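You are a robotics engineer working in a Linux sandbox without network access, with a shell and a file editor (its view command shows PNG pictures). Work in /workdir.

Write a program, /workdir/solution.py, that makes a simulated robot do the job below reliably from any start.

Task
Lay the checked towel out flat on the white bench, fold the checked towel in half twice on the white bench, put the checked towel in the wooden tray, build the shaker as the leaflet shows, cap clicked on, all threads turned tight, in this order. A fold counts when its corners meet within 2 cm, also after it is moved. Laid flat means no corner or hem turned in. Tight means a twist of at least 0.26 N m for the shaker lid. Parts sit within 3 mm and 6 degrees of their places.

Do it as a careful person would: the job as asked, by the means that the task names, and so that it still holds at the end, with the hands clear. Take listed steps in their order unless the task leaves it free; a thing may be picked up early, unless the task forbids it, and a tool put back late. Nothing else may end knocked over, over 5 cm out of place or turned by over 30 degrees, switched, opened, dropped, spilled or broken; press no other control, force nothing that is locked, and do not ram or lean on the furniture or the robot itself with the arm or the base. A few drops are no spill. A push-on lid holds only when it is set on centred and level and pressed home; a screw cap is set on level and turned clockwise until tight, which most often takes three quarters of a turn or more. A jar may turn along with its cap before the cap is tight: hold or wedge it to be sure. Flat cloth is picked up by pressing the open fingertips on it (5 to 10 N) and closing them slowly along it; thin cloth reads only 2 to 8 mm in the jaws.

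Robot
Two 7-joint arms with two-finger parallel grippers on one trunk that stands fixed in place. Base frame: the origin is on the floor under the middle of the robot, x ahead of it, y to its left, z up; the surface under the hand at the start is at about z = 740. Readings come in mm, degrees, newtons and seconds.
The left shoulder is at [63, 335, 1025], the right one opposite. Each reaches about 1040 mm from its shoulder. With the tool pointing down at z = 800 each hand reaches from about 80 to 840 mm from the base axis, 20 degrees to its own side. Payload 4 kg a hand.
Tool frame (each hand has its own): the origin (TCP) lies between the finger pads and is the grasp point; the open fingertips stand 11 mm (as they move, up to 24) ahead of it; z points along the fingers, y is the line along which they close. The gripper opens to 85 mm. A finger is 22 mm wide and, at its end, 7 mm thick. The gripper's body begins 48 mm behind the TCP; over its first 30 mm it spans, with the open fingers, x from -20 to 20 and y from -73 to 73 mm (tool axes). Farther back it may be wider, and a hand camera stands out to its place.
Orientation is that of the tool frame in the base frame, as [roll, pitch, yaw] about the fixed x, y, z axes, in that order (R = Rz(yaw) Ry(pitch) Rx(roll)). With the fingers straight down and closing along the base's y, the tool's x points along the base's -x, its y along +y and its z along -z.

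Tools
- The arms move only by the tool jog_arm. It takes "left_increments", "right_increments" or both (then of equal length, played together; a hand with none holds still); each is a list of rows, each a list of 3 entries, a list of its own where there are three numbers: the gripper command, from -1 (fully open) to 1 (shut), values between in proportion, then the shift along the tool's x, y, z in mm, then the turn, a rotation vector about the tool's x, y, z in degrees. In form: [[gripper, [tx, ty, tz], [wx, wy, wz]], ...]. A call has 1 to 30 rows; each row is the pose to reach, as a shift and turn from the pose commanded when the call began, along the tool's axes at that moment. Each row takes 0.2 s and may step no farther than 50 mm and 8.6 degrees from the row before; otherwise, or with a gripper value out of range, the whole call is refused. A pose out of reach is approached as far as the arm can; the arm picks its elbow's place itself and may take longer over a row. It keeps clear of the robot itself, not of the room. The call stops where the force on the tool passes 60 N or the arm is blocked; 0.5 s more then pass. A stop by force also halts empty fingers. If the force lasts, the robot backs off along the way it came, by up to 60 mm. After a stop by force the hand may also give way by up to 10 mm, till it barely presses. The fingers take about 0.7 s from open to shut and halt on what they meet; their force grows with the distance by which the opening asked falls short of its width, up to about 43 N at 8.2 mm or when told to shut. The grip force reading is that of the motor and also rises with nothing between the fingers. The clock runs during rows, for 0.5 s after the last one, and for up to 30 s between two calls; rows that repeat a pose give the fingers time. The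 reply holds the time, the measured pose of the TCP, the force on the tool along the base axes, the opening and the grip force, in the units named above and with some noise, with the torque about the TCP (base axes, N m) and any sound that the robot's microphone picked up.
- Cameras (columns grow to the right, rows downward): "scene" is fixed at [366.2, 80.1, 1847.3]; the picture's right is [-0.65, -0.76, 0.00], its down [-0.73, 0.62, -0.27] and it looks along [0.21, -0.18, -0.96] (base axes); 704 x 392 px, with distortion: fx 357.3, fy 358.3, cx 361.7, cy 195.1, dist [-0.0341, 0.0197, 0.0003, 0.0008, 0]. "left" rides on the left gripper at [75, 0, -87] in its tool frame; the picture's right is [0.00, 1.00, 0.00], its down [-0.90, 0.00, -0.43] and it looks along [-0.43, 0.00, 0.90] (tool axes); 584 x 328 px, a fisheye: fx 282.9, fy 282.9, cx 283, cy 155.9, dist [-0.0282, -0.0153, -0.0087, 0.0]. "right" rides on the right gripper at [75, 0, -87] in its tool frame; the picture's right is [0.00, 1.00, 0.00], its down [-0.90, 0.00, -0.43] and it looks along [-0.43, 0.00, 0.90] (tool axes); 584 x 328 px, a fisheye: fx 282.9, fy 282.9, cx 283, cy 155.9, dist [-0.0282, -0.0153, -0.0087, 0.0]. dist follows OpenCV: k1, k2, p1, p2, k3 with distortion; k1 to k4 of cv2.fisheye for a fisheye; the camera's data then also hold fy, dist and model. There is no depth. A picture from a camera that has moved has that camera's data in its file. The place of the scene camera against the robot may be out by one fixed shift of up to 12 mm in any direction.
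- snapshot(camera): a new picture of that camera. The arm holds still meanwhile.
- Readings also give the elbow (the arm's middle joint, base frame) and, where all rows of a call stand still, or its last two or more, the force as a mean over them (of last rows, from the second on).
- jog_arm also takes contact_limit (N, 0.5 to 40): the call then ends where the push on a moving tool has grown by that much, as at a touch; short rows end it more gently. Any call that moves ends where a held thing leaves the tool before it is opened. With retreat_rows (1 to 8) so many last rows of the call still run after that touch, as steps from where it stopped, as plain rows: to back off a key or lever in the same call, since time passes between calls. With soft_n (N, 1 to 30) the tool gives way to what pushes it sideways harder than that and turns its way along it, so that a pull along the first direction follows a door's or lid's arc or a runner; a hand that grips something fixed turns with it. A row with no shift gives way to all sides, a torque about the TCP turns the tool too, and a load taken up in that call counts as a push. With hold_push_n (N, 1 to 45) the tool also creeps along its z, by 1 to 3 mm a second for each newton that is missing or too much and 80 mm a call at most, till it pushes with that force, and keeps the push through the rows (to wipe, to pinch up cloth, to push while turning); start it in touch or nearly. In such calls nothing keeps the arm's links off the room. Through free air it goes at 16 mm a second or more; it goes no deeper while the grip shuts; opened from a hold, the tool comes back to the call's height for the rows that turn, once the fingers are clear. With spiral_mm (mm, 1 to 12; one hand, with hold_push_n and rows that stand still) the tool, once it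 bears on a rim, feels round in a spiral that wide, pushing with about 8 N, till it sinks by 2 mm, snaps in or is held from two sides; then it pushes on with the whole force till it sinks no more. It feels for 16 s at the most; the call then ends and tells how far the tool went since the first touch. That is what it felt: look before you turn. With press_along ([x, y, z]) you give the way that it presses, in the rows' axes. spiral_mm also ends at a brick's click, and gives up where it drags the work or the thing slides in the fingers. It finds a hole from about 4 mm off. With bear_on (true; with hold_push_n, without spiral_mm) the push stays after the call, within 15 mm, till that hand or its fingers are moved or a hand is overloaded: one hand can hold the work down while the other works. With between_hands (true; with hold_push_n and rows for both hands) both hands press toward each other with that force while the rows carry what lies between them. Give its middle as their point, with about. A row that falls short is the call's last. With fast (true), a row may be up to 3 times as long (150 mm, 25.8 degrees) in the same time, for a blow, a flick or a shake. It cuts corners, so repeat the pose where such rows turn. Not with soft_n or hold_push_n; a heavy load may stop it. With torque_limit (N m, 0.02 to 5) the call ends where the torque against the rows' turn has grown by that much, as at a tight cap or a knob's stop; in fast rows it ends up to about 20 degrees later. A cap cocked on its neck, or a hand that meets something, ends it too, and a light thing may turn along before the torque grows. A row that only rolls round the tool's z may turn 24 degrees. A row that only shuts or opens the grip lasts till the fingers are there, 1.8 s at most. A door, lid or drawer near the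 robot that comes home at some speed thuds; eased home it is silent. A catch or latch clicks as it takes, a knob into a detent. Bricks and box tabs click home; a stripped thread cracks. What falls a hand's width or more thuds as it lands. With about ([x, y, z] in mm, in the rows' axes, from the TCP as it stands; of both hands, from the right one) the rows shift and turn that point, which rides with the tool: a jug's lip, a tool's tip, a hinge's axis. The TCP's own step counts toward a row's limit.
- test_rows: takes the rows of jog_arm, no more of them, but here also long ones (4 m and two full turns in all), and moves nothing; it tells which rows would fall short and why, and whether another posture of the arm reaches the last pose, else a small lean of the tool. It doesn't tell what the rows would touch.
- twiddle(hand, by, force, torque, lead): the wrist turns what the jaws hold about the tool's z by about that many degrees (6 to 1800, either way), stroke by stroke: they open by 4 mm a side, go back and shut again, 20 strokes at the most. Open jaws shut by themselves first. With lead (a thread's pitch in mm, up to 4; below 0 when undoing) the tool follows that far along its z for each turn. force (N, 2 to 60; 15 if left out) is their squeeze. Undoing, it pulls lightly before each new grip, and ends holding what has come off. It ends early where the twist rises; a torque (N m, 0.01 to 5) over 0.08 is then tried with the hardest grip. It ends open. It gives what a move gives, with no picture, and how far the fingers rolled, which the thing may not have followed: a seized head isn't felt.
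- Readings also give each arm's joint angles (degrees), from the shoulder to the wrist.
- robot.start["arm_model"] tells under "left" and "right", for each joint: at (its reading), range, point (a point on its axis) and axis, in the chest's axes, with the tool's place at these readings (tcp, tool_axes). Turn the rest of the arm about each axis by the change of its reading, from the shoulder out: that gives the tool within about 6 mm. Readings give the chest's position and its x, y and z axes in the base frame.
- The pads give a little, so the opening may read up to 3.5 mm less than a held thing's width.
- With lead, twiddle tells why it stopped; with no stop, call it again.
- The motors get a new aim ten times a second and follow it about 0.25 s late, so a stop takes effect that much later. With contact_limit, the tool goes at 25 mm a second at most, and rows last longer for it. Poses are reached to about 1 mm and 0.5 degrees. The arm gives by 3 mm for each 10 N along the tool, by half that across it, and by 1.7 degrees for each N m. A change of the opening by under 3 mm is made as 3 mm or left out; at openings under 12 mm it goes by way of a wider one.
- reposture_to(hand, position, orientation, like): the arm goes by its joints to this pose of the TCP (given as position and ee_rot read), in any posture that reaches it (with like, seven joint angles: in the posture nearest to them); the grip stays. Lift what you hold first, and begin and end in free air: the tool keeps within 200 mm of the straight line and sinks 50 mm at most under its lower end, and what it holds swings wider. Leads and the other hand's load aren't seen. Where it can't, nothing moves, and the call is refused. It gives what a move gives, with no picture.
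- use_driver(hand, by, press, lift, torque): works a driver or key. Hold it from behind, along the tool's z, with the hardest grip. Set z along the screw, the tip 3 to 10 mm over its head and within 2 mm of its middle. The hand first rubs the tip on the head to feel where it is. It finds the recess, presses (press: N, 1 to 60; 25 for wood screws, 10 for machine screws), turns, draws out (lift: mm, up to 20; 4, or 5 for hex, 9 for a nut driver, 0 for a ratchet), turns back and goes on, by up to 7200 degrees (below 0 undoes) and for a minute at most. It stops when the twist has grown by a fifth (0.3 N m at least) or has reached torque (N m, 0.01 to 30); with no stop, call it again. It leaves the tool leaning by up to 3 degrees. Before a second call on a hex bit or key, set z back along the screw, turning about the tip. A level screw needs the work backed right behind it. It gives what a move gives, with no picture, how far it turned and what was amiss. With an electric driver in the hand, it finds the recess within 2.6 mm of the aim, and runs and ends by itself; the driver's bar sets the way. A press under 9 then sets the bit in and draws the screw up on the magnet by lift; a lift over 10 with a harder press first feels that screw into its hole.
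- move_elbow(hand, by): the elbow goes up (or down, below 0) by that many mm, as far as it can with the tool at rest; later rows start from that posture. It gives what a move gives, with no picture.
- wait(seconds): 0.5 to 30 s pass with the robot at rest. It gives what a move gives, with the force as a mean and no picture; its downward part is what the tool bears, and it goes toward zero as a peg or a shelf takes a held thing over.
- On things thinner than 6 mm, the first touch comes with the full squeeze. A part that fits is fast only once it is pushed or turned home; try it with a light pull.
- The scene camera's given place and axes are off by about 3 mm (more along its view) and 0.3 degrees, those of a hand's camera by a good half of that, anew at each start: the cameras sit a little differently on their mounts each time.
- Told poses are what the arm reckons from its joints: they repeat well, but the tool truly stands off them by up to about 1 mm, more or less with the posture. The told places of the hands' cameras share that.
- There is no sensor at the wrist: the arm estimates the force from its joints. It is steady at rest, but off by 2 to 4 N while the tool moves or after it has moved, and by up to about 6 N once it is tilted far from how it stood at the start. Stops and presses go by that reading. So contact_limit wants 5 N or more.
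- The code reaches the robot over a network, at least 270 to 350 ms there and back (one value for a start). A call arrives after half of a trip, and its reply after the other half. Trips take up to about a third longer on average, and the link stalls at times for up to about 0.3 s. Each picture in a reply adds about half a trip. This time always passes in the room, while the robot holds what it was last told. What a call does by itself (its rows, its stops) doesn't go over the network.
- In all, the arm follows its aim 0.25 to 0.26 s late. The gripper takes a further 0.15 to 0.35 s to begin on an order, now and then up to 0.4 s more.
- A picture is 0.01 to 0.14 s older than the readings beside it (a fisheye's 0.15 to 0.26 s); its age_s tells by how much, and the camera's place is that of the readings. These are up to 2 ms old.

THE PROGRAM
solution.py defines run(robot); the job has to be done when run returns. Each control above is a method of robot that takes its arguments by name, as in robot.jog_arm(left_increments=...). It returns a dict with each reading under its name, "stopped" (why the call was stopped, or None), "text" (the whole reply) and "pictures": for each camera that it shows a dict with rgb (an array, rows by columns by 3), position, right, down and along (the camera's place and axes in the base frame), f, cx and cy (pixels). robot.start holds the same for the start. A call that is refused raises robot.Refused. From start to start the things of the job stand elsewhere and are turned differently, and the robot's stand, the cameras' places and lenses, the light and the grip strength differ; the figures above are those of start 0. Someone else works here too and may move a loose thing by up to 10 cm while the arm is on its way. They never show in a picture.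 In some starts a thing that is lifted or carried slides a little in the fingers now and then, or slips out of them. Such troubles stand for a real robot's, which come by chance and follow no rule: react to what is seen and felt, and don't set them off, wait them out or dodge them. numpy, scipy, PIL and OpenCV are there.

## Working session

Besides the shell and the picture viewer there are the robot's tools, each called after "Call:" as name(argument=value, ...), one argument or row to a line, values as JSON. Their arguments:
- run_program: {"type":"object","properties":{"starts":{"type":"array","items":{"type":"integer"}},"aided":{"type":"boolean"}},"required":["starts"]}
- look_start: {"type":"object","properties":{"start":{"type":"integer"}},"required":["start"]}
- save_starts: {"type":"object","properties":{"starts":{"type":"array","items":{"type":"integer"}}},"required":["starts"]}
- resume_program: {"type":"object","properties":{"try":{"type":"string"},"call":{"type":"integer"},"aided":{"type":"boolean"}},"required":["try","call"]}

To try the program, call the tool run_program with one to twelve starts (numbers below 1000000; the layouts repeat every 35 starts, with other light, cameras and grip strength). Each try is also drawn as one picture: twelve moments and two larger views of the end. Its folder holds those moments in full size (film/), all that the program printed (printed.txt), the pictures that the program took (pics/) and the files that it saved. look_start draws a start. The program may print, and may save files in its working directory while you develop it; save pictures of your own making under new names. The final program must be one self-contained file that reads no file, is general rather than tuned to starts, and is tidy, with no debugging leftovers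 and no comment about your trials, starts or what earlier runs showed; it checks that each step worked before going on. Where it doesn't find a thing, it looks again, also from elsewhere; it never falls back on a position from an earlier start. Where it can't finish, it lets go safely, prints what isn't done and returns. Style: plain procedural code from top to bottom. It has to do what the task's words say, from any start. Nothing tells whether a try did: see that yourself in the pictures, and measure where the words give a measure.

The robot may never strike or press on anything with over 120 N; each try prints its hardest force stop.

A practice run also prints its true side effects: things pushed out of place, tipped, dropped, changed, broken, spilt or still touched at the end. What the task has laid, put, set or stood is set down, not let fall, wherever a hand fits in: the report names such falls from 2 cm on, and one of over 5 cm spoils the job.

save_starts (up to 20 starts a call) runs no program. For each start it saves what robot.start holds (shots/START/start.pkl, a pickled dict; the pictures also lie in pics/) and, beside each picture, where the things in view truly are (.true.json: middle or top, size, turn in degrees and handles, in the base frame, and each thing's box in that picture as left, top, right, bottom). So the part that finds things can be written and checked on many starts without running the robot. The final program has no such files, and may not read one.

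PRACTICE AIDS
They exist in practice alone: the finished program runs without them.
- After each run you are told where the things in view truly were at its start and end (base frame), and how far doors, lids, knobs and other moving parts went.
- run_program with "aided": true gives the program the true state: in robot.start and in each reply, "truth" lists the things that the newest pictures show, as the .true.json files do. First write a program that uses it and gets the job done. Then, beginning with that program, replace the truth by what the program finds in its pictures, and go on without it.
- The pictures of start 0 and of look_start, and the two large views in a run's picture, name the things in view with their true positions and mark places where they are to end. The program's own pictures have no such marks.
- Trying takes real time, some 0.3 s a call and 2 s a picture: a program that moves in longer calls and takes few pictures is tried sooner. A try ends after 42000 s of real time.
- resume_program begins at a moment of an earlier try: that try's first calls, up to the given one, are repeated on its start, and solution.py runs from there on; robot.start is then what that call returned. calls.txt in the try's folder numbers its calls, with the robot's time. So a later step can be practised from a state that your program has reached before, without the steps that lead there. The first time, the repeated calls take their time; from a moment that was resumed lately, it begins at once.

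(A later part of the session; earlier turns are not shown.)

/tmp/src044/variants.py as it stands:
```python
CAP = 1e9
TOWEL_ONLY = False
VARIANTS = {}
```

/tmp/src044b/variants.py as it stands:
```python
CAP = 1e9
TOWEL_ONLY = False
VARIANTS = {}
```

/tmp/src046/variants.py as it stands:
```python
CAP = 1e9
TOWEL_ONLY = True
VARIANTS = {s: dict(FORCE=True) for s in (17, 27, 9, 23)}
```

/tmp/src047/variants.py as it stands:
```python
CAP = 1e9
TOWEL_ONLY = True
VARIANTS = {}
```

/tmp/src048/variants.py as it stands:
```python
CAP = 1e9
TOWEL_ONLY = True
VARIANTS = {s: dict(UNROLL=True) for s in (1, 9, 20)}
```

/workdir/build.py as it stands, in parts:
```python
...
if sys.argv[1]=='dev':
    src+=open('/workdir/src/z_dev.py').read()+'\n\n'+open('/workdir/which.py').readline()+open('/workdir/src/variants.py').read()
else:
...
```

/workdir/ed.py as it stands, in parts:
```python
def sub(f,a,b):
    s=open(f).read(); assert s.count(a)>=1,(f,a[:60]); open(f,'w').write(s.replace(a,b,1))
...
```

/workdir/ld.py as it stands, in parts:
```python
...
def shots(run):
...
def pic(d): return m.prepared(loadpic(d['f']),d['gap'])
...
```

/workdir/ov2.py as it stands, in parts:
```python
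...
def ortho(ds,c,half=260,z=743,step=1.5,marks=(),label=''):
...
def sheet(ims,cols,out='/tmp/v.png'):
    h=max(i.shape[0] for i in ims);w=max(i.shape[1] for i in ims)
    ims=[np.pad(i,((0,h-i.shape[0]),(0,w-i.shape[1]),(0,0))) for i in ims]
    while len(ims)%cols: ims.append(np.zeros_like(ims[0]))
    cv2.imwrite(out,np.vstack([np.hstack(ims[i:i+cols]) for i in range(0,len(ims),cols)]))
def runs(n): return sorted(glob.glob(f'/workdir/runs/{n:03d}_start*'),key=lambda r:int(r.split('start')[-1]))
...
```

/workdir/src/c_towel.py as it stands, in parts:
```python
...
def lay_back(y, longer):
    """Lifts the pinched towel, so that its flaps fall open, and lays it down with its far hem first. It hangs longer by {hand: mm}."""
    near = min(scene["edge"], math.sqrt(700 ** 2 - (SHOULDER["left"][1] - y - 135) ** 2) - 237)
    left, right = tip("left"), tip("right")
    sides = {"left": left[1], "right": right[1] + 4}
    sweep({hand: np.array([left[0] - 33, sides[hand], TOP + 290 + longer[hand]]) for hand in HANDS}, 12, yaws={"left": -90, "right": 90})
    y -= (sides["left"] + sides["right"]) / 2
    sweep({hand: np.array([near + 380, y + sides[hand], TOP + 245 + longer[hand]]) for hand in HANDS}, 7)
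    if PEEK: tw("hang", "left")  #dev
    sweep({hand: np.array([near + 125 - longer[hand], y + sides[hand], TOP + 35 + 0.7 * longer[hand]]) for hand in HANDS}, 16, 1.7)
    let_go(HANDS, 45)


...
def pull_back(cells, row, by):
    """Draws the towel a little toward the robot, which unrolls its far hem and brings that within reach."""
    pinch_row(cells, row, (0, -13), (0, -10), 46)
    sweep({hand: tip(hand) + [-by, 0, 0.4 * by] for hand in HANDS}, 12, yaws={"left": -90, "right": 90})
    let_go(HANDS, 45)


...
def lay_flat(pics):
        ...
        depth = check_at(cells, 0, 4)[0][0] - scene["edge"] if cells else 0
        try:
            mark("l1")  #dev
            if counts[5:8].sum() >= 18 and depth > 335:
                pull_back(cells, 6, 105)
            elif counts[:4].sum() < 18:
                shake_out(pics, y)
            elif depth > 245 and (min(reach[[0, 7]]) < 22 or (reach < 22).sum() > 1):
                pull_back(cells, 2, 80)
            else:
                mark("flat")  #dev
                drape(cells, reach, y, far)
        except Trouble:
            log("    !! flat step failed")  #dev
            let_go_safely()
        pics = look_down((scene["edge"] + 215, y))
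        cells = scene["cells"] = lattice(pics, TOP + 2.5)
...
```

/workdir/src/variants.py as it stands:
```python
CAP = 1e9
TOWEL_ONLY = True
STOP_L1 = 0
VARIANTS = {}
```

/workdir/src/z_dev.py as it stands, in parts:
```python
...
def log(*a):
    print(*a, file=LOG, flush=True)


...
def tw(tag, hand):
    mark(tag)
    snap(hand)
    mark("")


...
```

Call:
run_program(
  starts=[5,6,12,1037,1030,1076,1055,1056,0,2],
  aided=true,
)

```text
start 5: the program ran to its end; ended at 87 s after 39 calls; force stops 0; side effects: none; picture: runs/050_start5/film.png
truly, at the start (base frame, mm): checked towel middle [604.0, -170.0, 743.0], its own corners [[397.0, -7.0, 744.0], [636.0, -179.0, 743.0], [773.0, -348.0, 741.0], [538.0, -153.0, 742.0]], 57% lying open; white bench top [730.0, 160.0, 740.0], turned -90.0 degrees; linen tray top [548.0, 141.0, 746.0], turned -89.0 degrees; shaker bottle middle [650.0, -448.0, 823.0], turned -90.0 degrees; wire mixing ball middle [401.0, -376.0, 759.0], turned -83.0 degrees; strainer middle [560.0, -368.0, 767.0], turned -90.0 degrees; carry ring middle [558.0, -452.0, 752.0], turned -90.0 degrees; shaker lid middle [462.0, -452.0, 767.0], turned -90.0 degrees; spout cap middle [783.0, -435.0, 750.0], turned 170.0 degrees; wooden tray middle [548.0, 141.0, 752.0], turned -89.0 degrees; grey draining board middle [560.0, -410.0, 746.0], turned -90.0 degrees
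truly, at the end (base frame, mm): checked towel middle [521.0, -175.0, 748.0], its own corners [[680.0, -6.0, 741.0], [661.0, -319.0, 741.0], [534.0, -364.0, 763.0], [413.0, -119.0, 741.0]], 54% lying open; white bench top [730.0, 160.0, 740.0], turned -90.0 degrees; linen tray top [548.0, 158.0, 746.0], turned -89.0 degrees; shaker bottle middle [650.0, -448.0, 823.0], turned -90.0 degrees; wire mixing ball middle [401.0, -376.0, 759.0], turned -83.0 degrees; strainer middle [560.0, -368.0, 767.0], turned -90.0 degrees; carry ring middle [558.0, -452.0, 752.0], turned -90.0 degrees; shaker lid middle [462.0, -452.0, 767.0], turned -90.0 degrees; spout cap middle [783.0, -435.0, 750.0], turned 170.0 degrees; grey draining board middle [560.0, -410.0, 746.0], turned -90.0 degrees; wooden tray middle [548.0, 158.0, 752.0], turned -89.0 degrees; shaker leaflet middle [935.0, -255.0, 873.0], turned -94.0 degrees

start 6: the program ran to its end; ended at 105 s after 41 calls; force stops 0; side effects: none; picture: runs/050_start6/film.png
truly, at the start (base frame, mm): checked towel middle [554.0, -120.0, 743.0], its own corners [[347.0, 43.0, 744.0], [586.0, -129.0, 743.0], [723.0, -298.0, 741.0], [488.0, -103.0, 742.0]], 57% lying open; white bench top [680.0, 210.0, 740.0], turned -90.0 degrees; linen tray top [570.0, 249.0, 746.0], turned -93.0 degrees; shaker bottle middle [653.0, -436.0, 823.0], turned 28.0 degrees; wire mixing ball middle [444.0, -251.0, 759.0], turned 13.0 degrees; strainer middle [523.0, -329.0, 767.0], turned -88.0 degrees; carry ring middle [524.0, -413.0, 752.0], turned -88.0 degrees; shaker lid middle [417.0, -468.0, 763.0], turned 53.0 degrees; spout cap middle [608.0, -327.0, 758.0], turned -88.0 degrees; grey draining board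 middle [524.0, -371.0, 746.0], turned -88.0 degrees
truly, at the end (base frame, mm): checked towel middle [480.0, -122.0, 745.0], its own corners [[652.0, 48.0, 742.0], [644.0, -265.0, 741.0], [451.0, -310.0, 750.0], [384.0, -70.0, 741.0]], 59% lying open; white bench top [680.0, 210.0, 740.0], turned -90.0 degrees; linen tray top [570.0, 249.0, 746.0], turned -93.0 degrees; shaker bottle middle [653.0, -436.0, 823.0], turned 28.0 degrees; wire mixing ball middle [705.0, -324.0, 759.0], turned 13.0 degrees; strainer middle [523.0, -329.0, 767.0], turned -88.0 degrees; carry ring middle [524.0, -413.0, 752.0], turned -88.0 degrees; shaker lid middle [417.0, -469.0, 763.0], turned 53.0 degrees; spout cap middle [608.0, -327.0, 758.0], turned -88.0 degrees; grey draining board middle [524.0, -371.0, 746.0], turned -88.0 degrees; wooden tray middle [570.0, 249.0, 752.0], turned -93.0 degrees; shaker leaflet middle [887.0, -193.0, 873.0], turned -98.0 degrees

start 12: the program ran to its end; ended at 69 s after 32 calls; force stops 0; side effects: none; picture: runs/050_start12/film.png
truly, at the start (base frame, mm): checked towel middle [554.0, -120.0, 743.0], its own corners [[347.0, 43.0, 744.0], [586.0, -129.0, 743.0], [723.0, -298.0, 741.0], [488.0, -103.0, 742.0]], 57% lying open; white bench top [680.0, 210.0, 740.0], turned -90.0 degrees; linen tray top [601.0, 196.0, 746.0], turned -94.0 degrees; shaker bottle middle [692.0, -368.0, 815.0], turned -129.0 degrees; wire mixing ball middle [430.0, -367.0, 767.0], turned 108.0 degrees; strainer middle [517.0, -321.0, 767.0], turned -87.0 degrees; carry ring middle [567.0, -411.0, 752.0], turned 131.0 degrees; shaker lid middle [422.0, -444.0, 767.0], turned -91.0 degrees; spout cap middle [346.0, -375.0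, 750.0], turned 140.0 degrees; grey draining board middle [519.0, -363.0, 746.0], turned -87.0 degrees; wooden tray middle [601.0, 196.0, 752.0], turned -94.0 degrees
truly, at the end (base frame, mm): checked towel middle [479.0, -118.0, 745.0], its own corners [[648.0, 57.0, 741.0], [646.0, -256.0, 741.0], [453.0, -305.0, 750.0], [411.0, -77.0, 741.0]], 60% lying open; white bench top [680.0, 210.0, 740.0], turned -90.0 degrees; linen tray top [602.0, 204.0, 746.0], turned -93.0 degrees; shaker bottle middle [692.0, -368.0, 815.0], turned -129.0 degrees; wire mixing ball middle [430.0, -367.0, 767.0], turned 108.0 degrees; strainer middle [517.0, -321.0, 767.0], turned -87.0 degrees; carry ring middle [567.0, -411.0, 752.0], turned 131.0 degrees; shaker lid middle [422.0, -444.0, 767.0], turned -91.0 degrees; spout cap middle [346.0, -375.0, 750.0], turned 140.0 degrees; grey draining board middle [519.0, -363.0, 746.0], turned -87.0 degrees; wooden tray middle [602.0, 204.0, 752.0], turned -93.0 degrees; shaker leaflet middle [888.0, -175.0, 873.0], turned -86.0 degrees

start 1037: the program ran to its end; ended at 94 s after 35 calls; force stops 0; side effects: none; picture: runs/050_start1037/film.png
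truly, at the start (base frame, mm): checked towel middle [562.0, -138.0, 743.0], its own corners [[353.0, 22.0, 744.0], [594.0, -147.0, 743.0], [734.0, -314.0, 741.0], [496.0, -122.0, 742.0]], 58% lying open; white bench top [680.0, 160.0, 740.0], turned -90.0 degrees; linen tray top [575.0, 164.0, 746.0], turned -91.0 degrees; shaker bottle middle [600.0, -448.0, 823.0], turned -90.0 degrees; wire mixing ball middle [420.0, -368.0, 768.0], turned -90.0 degrees; strainer middle [705.0, -408.0, 759.0], turned 55.0 degrees; carry ring middle [508.0, -452.0, 752.0], turned -90.0 degrees; shaker lid middle [389.0, -451.0, 767.0], turned -157.0 degrees; spout cap middle [474.0, -383.0, 758.0], turned -126.0 degrees; grey draining board middle [510.0, -410.0, 746.0], turned -90.0 degrees; wooden tray middle [575.0, 164.0, 752.0], turned -91.0 degrees
truly, at the end (base frame, mm): checked towel middle [491.0, -141.0, 748.0], its own corners [[648.0, 35.0, 742.0], [648.0, -277.0, 741.0], [457.0, -322.0, 742.0], [429.0, -102.0, 741.0]], 55% lying open; white bench top [680.0, 160.0, 740.0], turned -90.0 degrees; linen tray top [576.0, 184.0, 746.0], turned -91.0 degrees; shaker bottle middle [600.0, -448.0, 823.0], turned -90.0 degrees; wire mixing ball middle [420.0, -368.0, 768.0], turned -90.0 degrees; strainer middle [705.0, -408.0, 759.0], turned 55.0 degrees; carry ring middle [508.0, -452.0, 752.0], turned -90.0 degrees; shaker lid middle [389.0, -451.0, 767.0], turned -157.0 degrees; spout cap middle [474.0, -383.0, 758.0], turned -126.0 degrees; wooden tray middle [576.0, 184.0, 752.0], turned -91.0 degrees; grey draining board middle [510.0, -410.0, 746.0], turned -90.0 degrees; shaker leaflet middle [916.0, -253.0, 873.0], turned -90.0 degrees; pink t-shirt middle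 [521.0, 433.0, 773.0], its own corners (two of the hem, then the upper outer ends) [[516.0, 434.0, 768.0], [520.0, 407.0, 741.0], [539.0, 482.0, 741.0], [565.0, 334.0, 741.0]], the middle of its top edge [593.0, 423.0, 742.0], 18% lying open

start 1030: the program ran to its end; ended at 92 s after 40 calls; force stops 0; side effects: none; picture: runs/050_start1030/film.png
truly, at the start (base frame, mm): checked towel middle [604.0, -170.0, 743.0], its own corners [[397.0, -7.0, 744.0], [636.0, -179.0, 743.0], [773.0, -348.0, 741.0], [538.0, -153.0, 742.0]], 57% lying open; white bench top [730.0, 160.0, 740.0], turned -90.0 degrees; linen tray top [640.0, 185.0, 746.0], turned -77.0 degrees; shaker bottle middle [650.0, -448.0, 823.0], turned -90.0 degrees; wire mixing ball middle [756.0, -411.0, 759.0], turned -92.0 degrees; strainer middle [560.0, -368.0, 767.0], turned -90.0 degrees; carry ring middle [558.0, -452.0, 752.0], turned -90.0 degrees; shaker lid middle [444.0, -499.0, 764.0], turned -94.0 degrees; spout cap middle [645.0, -368.0, 758.0], turned -90.0 degrees; wooden tray middle [640.0, 185.0, 752.0], turned -77.0 degrees; grey draining board middle [560.0, -410.0, 746.0], turned -90.0 degrees
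truly, at the end (base frame, mm): checked towel middle [518.0, -172.0, 746.0], its own corners [[688.0, -1.0, 741.0], [682.0, -313.0, 741.0], [491.0, -358.0, 749.0], [457.0, -127.0, 741.0]], 59% lying open; white bench top [730.0, 160.0, 740.0], turned -90.0 degrees; linen tray top [640.0, 185.0, 746.0], turned -77.0 degrees; shaker bottle middle [650.0, -448.0, 823.0], turned -90.0 degrees; wire mixing ball middle [756.0, -411.0, 759.0], turned -92.0 degrees; strainer middle [560.0, -368.0, 767.0], turned -90.0 degrees; carry ring middle [558.0, -452.0, 752.0], turned -90.0 degrees; shaker lid middle [444.0, -499.0, 764.0], turned -94.0 degrees; spout cap middle [645.0, -368.0, 758.0], turned -90.0 degrees; grey draining board middle [560.0, -410.0, 746.0], turned -90.0 degrees; wooden tray middle [640.0, 185.0, 752.0], turned -77.0 degrees; shaker leaflet middle [937.0, -277.0, 873.0], turned -92.0 degrees

start 1076: the program ran to its end; ended at 88 s after 39 calls; force stops 0; side effects: none; picture: runs/050_start1076/film.png
truly, at the start (base frame, mm): checked towel middle [604.0, -170.0, 743.0], its own corners [[397.0, -7.0, 744.0], [636.0, -179.0, 743.0], [773.0, -348.0, 741.0], [538.0, -153.0, 742.0]], 57% lying open; white bench top [730.0, 160.0, 740.0], turned -90.0 degrees; linen tray top [629.0, 145.0, 746.0], turned -72.0 degrees; shaker bottle middle [647.0, -391.0, 823.0], turned -14.0 degrees; wire mixing ball middle [472.0, -365.0, 768.0], turned -90.0 degrees; strainer middle [562.0, -365.0, 767.0], turned -90.0 degrees; carry ring middle [558.0, -485.0, 752.0], turned -104.0 degrees; shaker lid middle [422.0, -439.0, 766.0], turned -97.0 degrees; spout cap middle [749.0, -394.0, 750.0], turned -164.0 degrees; grey draining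 board middle [562.0, -407.0, 746.0], turned -90.0 degrees
truly, at the end (base frame, mm): checked towel middle [517.0, -170.0, 745.0], its own corners [[688.0, 3.0, 741.0], [681.0, -308.0, 744.0], [492.0, -358.0, 751.0], [509.0, -140.0, 741.0]], 60% lying open; white bench top [730.0, 160.0, 740.0], turned -90.0 degrees; linen tray top [617.0, 183.0, 746.0], turned -72.0 degrees; shaker bottle middle [647.0, -391.0, 823.0], turned -14.0 degrees; wire mixing ball middle [472.0, -365.0, 768.0], turned -90.0 degrees; strainer middle [562.0, -365.0, 767.0], turned -90.0 degrees; carry ring middle [558.0, -485.0, 752.0], turned -104.0 degrees; shaker lid middle [422.0, -439.0, 766.0], turned -97.0 degrees; spout cap middle [749.0, -394.0, 750.0], turned -164.0 degrees; grey draining board middle [562.0, -407.0, 746.0], turned -90.0 degrees; wooden tray middle [617.0, 183.0, 752.0], turned -72.0 degrees; shaker leaflet middle [950.0, -254.0, 873.0], turned -90.0 degrees

start 1055: the program ran to its end; ended at 95 s after 39 calls; force stops 0; side effects: none; picture: runs/050_start1055/film.png
truly, at the start (base frame, mm): checked towel middle [604.0, -170.0, 743.0], its own corners [[397.0, -7.0, 744.0], [636.0, -179.0, 743.0], [773.0, -348.0, 741.0], [538.0, -153.0, 742.0]], 57% lying open; white bench top [730.0, 160.0, 740.0], turned -90.0 degrees; linen tray top [548.0, 141.0, 746.0], turned -89.0 degrees; shaker bottle middle [650.0, -448.0, 823.0], turned -90.0 degrees; wire mixing ball middle [401.0, -376.0, 759.0], turned -83.0 degrees; strainer middle [560.0, -368.0, 767.0], turned -90.0 degrees; carry ring middle [558.0, -452.0, 752.0], turned -90.0 degrees; shaker lid middle [462.0, -452.0, 767.0], turned -90.0 degrees; spout cap middle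 [783.0, -435.0, 750.0], turned 170.0 degrees; grey draining board middle [560.0, -410.0, 746.0], turned -90.0 degrees; wooden tray middle [548.0, 141.0, 752.0], turned -89.0 degrees
truly, at the end (base frame, mm): checked towel middle [517.0, -171.0, 746.0], its own corners [[682.0, 6.0, 741.0], [682.0, -305.0, 741.0], [490.0, -357.0, 751.0], [497.0, -140.0, 741.0]], 60% lying open; white bench top [730.0, 160.0, 740.0], turned -90.0 degrees; linen tray top [548.0, 156.0, 746.0], turned -88.0 degrees; shaker bottle middle [650.0, -448.0, 823.0], turned -90.0 degrees; wire mixing ball middle [401.0, -376.0, 759.0], turned -83.0 degrees; strainer middle [560.0, -368.0, 767.0], turned -90.0 degrees; carry ring middle [558.0, -452.0, 752.0], turned -90.0 degrees; shaker lid middle [462.0, -452.0, 767.0], turned -90.0 degrees; spout cap middle [783.0, -435.0, 750.0], turned 170.0 degrees; grey draining board middle [560.0, -410.0, 746.0], turned -90.0 degrees; wooden tray middle [548.0, 156.0, 752.0], turned -88.0 degrees; shaker leaflet middle [935.0, -255.0, 873.0], turned -94.0 degrees

start 1056: the program ran to its end; ended at 95 s after 43 calls; force stops 0; side effects: none; picture: runs/050_start1056/film.png
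truly, at the start (base frame, mm): checked towel middle [554.0, -120.0, 743.0], its own corners [[347.0, 43.0, 744.0], [586.0, -129.0, 743.0], [723.0, -298.0, 741.0], [488.0, -103.0, 742.0]], 57% lying open; white bench top [680.0, 210.0, 740.0], turned -90.0 degrees; linen tray top [570.0, 249.0, 746.0], turned -93.0 degrees; shaker bottle middle [653.0, -435.0, 823.0], turned 28.0 degrees; wire mixing ball middle [444.0, -251.0, 759.0], turned 13.0 degrees; strainer middle [523.0, -329.0, 767.0], turned -88.0 degrees; carry ring middle [524.0, -413.0, 752.0], turned -88.0 degrees; shaker lid middle [417.0, -468.0, 763.0], turned 53.0 degrees; spout cap middle [608.0, -327.0, 758.0], turned -88.0 degrees; grey draining board middle [524.0, -371.0, 746.0], turned -88.0 degrees
truly, at the end (base frame, mm): checked towel middle [480.0, -118.0, 745.0], its own corners [[648.0, 57.0, 741.0], [643.0, -253.0, 741.0], [450.0, -308.0, 749.0], [482.0, -85.0, 741.0]], 60% lying open; white bench top [680.0, 210.0, 740.0], turned -90.0 degrees; linen tray top [570.0, 249.0, 746.0], turned -93.0 degrees; shaker bottle middle [653.0, -435.0, 823.0], turned 28.0 degrees; wire mixing ball middle [702.0, -316.0, 759.0], turned 13.0 degrees; strainer middle [523.0, -329.0, 767.0], turned -88.0 degrees; carry ring middle [524.0, -413.0, 752.0], turned -88.0 degrees; shaker lid middle [417.0, -468.0, 763.0], turned 53.0 degrees; spout cap middle [608.0, -327.0, 758.0], turned -88.0 degrees; grey draining board middle [524.0, -371.0, 746.0], turned -88.0 degrees; wooden tray middle [570.0, 249.0, 752.0], turned -93.0 degrees; shaker leaflet middle [887.0, -192.0, 873.0], turned -98.0 degrees

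start 0: the program ran to its end; ended at 80 s after 35 calls; force stops 0; side effects: none; picture: runs/050_start0/film.png
truly, at the start (base frame, mm): checked towel middle [554.0, -120.0, 743.0], its own corners [[347.0, 43.0, 744.0], [586.0, -129.0, 743.0], [723.0, -298.0, 741.0], [488.0, -103.0, 742.0]], 57% lying open; white bench top [680.0, 210.0, 740.0], turned -90.0 degrees; linen tray top [576.0, 215.0, 746.0], turned -75.0 degrees; shaker bottle middle [656.0, -438.0, 823.0], turned -16.0 degrees; wire mixing ball middle [441.0, -326.0, 768.0], turned -88.0 degrees; strainer middle [531.0, -323.0, 767.0], turned -88.0 degrees; carry ring middle [533.0, -407.0, 752.0], turned -88.0 degrees; shaker lid middle [409.0, -460.0, 764.0], turned -154.0 degrees; spout cap middle [663.0, -356.0, 758.0], turned 114.0 degrees; grey draining board middle [533.0, -365.0, 746.0], turned -88.0 degrees; wooden tray middle [576.0, 215.0, 752.0], turned -75.0 degrees
truly, at the end (base frame, mm): checked towel middle [478.0, -117.0, 745.0], its own corners [[649.0, 57.0, 741.0], [645.0, -256.0, 741.0], [451.0, -304.0, 749.0], [435.0, -79.0, 741.0]], 60% lying open; white bench top [680.0, 210.0, 740.0], turned -90.0 degrees; linen tray top [568.0, 242.0, 746.0], turned -75.0 degrees; shaker bottle middle [656.0, -438.0, 823.0], turned -16.0 degrees; wire mixing ball middle [441.0, -326.0, 768.0], turned -88.0 degrees; strainer middle [531.0, -323.0, 767.0], turned -88.0 degrees; carry ring middle [533.0, -407.0, 752.0], turned -88.0 degrees; shaker lid middle [409.0, -460.0, 764.0], turned -154.0 degrees; spout cap middle [663.0, -356.0, 758.0], turned 114.0 degrees; grey draining board middle [533.0, -365.0, 746.0], turned -88.0 degrees; wooden tray middle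 [568.0, 242.0, 752.0], turned -75.0 degrees; shaker leaflet middle [896.0, -166.0, 873.0], turned -96.0 degrees

start 2: the program ran to its end; ended at 83 s after 32 calls; force stops 0; side effects: none; picture: runs/050_start2/film.png
truly, at the start (base frame, mm): checked towel middle [604.0, -220.0, 743.0], its own corners [[397.0, -57.0, 744.0], [636.0, -229.0, 743.0], [773.0, -398.0, 741.0], [538.0, -203.0, 742.0]], 57% lying open; white bench top [730.0, 110.0, 740.0], turned -90.0 degrees; linen tray top [698.0, 138.0, 746.0], turned -99.0 degrees; shaker bottle middle [668.0, -516.0, 823.0], turned -124.0 degrees; wire mixing ball middle [470.0, -418.0, 768.0], turned -90.0 degrees; strainer middle [560.0, -418.0, 767.0], turned -90.0 degrees; carry ring middle [558.0, -502.0, 752.0], turned -90.0 degrees; shaker lid middle [427.0, -483.0, 767.0], turned -173.0 degrees; spout cap middle [472.0, -562.0, 750.0], turned -161.0 degrees; wooden tray middle [698.0, 138.0, 752.0], turned -99.0 degrees; grey draining board middle [560.0, -460.0, 746.0], turned -90.0 degrees
truly, at the end (base frame, mm): checked towel middle [482.0, -221.0, 745.0], its own corners [[651.0, -47.0, 741.0], [648.0, -356.0, 741.0], [455.0, -408.0, 752.0], [470.0, -192.0, 741.0]], 60% lying open; white bench top [730.0, 110.0, 740.0], turned -90.0 degrees; linen tray top [698.0, 138.0, 746.0], turned -99.0 degrees; shaker bottle middle [668.0, -516.0, 823.0], turned -124.0 degrees; wire mixing ball middle [470.0, -418.0, 768.0], turned -90.0 degrees; strainer middle [560.0, -418.0, 767.0], turned -90.0 degrees; carry ring middle [558.0, -502.0, 752.0], turned -90.0 degrees; shaker lid middle [427.0, -483.0, 767.0], turned -173.0 degrees; spout cap middle [472.0, -562.0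, 750.0], turned -161.0 degrees; grey draining board middle [560.0, -460.0, 746.0], turned -90.0 degrees; wooden tray middle [698.0, 138.0, 752.0], turned -99.0 degrees; shaker leaflet middle [943.0, -322.0, 873.0], turned -91.0 degrees
```

```bash
cd /workdir; cat > /tmp/l1.py <<'E'
import sys;sys.path.insert(0,'/workdir')
from ov2 import *
ims=[]
for r in runs(int(sys.argv[1])):
    S=[d for d in shots(r) if d['tag']=='l1']
    if len(S)<2: continue
    a,b=S[:2]
    print(r[-10:],re.search(r'>> rows (.*)',open(r+'/log.txt').read())[1])
    c=a['T'].mean(0)[:2] if 'T' in a else (pic(a)['position'][:2]+pic(b)['position'][:2])/2-[40,0]
    ims.append(ortho([a,b],c+[0,0],220,743,1.25,(),r[-10:]))
sheet(ims,4)
E
python3 /tmp/l1.py 50
```

```text
050_start0 [8 8 8 8 6 3 1 0 0 0 0] [32 34 32 30 34 38 36 34]
050_start2 [8 8 8 8 6 2 0 0 0 0 0] [32 34 34 32 34 36 36 34]
050_start5 [8 8 8 5 3 1 0 0 0 0 0] [34 34 30 28 38 40 36 34]
050_start6 [8 8 8 8 7 1 0 0 0 0 0] [32 34 34 32 34 36 36 34]
50_start12 [8 8 8 8 6 2 0 0 0 0 0] [32 34 34 32 32 36 34 32]
_start1030 [8 8 8 8 6 2 0 0 0 0 0] [32 34 32 32 34 38 36 32]
_start1037 [8 8 8 8 5 2 0 0 0 0 0] [34 34 34 32 34 36 36 34]
_start1055 [8 8 8 8 5 3 1 0 0 0 0] [34 34 36 34 32 36 34 32]
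_start1056 [8 8 8 8 5 1 0 0 0 0 0] [34 34 36 34 32 36 34 34]
_start1076 [8 8 8 8 8 2 0 0 0 0 0] [34 34 34 32 34 36 34 34]
```

View /tmp/v.png

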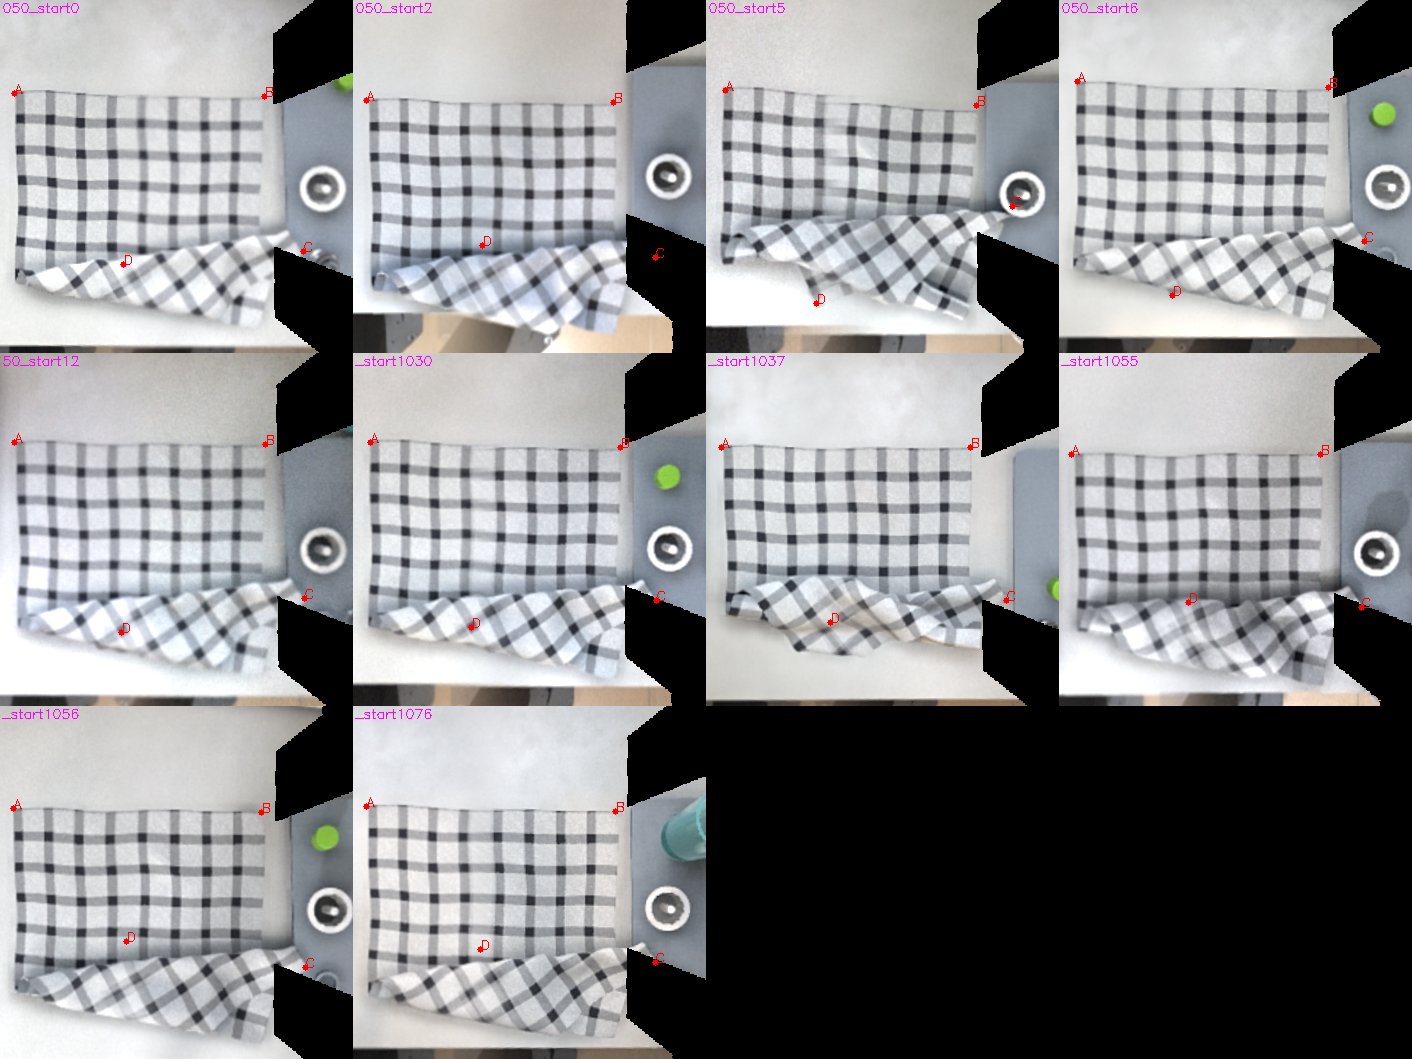

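```bash
cd /workdir; python3 - <<'E'
import sys;sys.path.insert(0,'/workdir')
from ed import *
sub(C,"pull_back(cells, 2, 80)","pull_back(cells, 2 if counts[3] == 8 else 1, 80)")
sub(C,"    if PEEK: tw(\"hang\", \"left\")  #dev\n","")
open('/workdir/src/variants.py','w').write("CAP = 1e9\nTOWEL_ONLY = False\nVARIANTS = {}\n")
E
python3 build.py dev; python3 /tmp/names.py | grep -v unused; rm -rf /tmp/src051; cp -r src /tmp/src051
```

```text
UNDEF cap_trial CAPS
1930 lines, longest 5734
```

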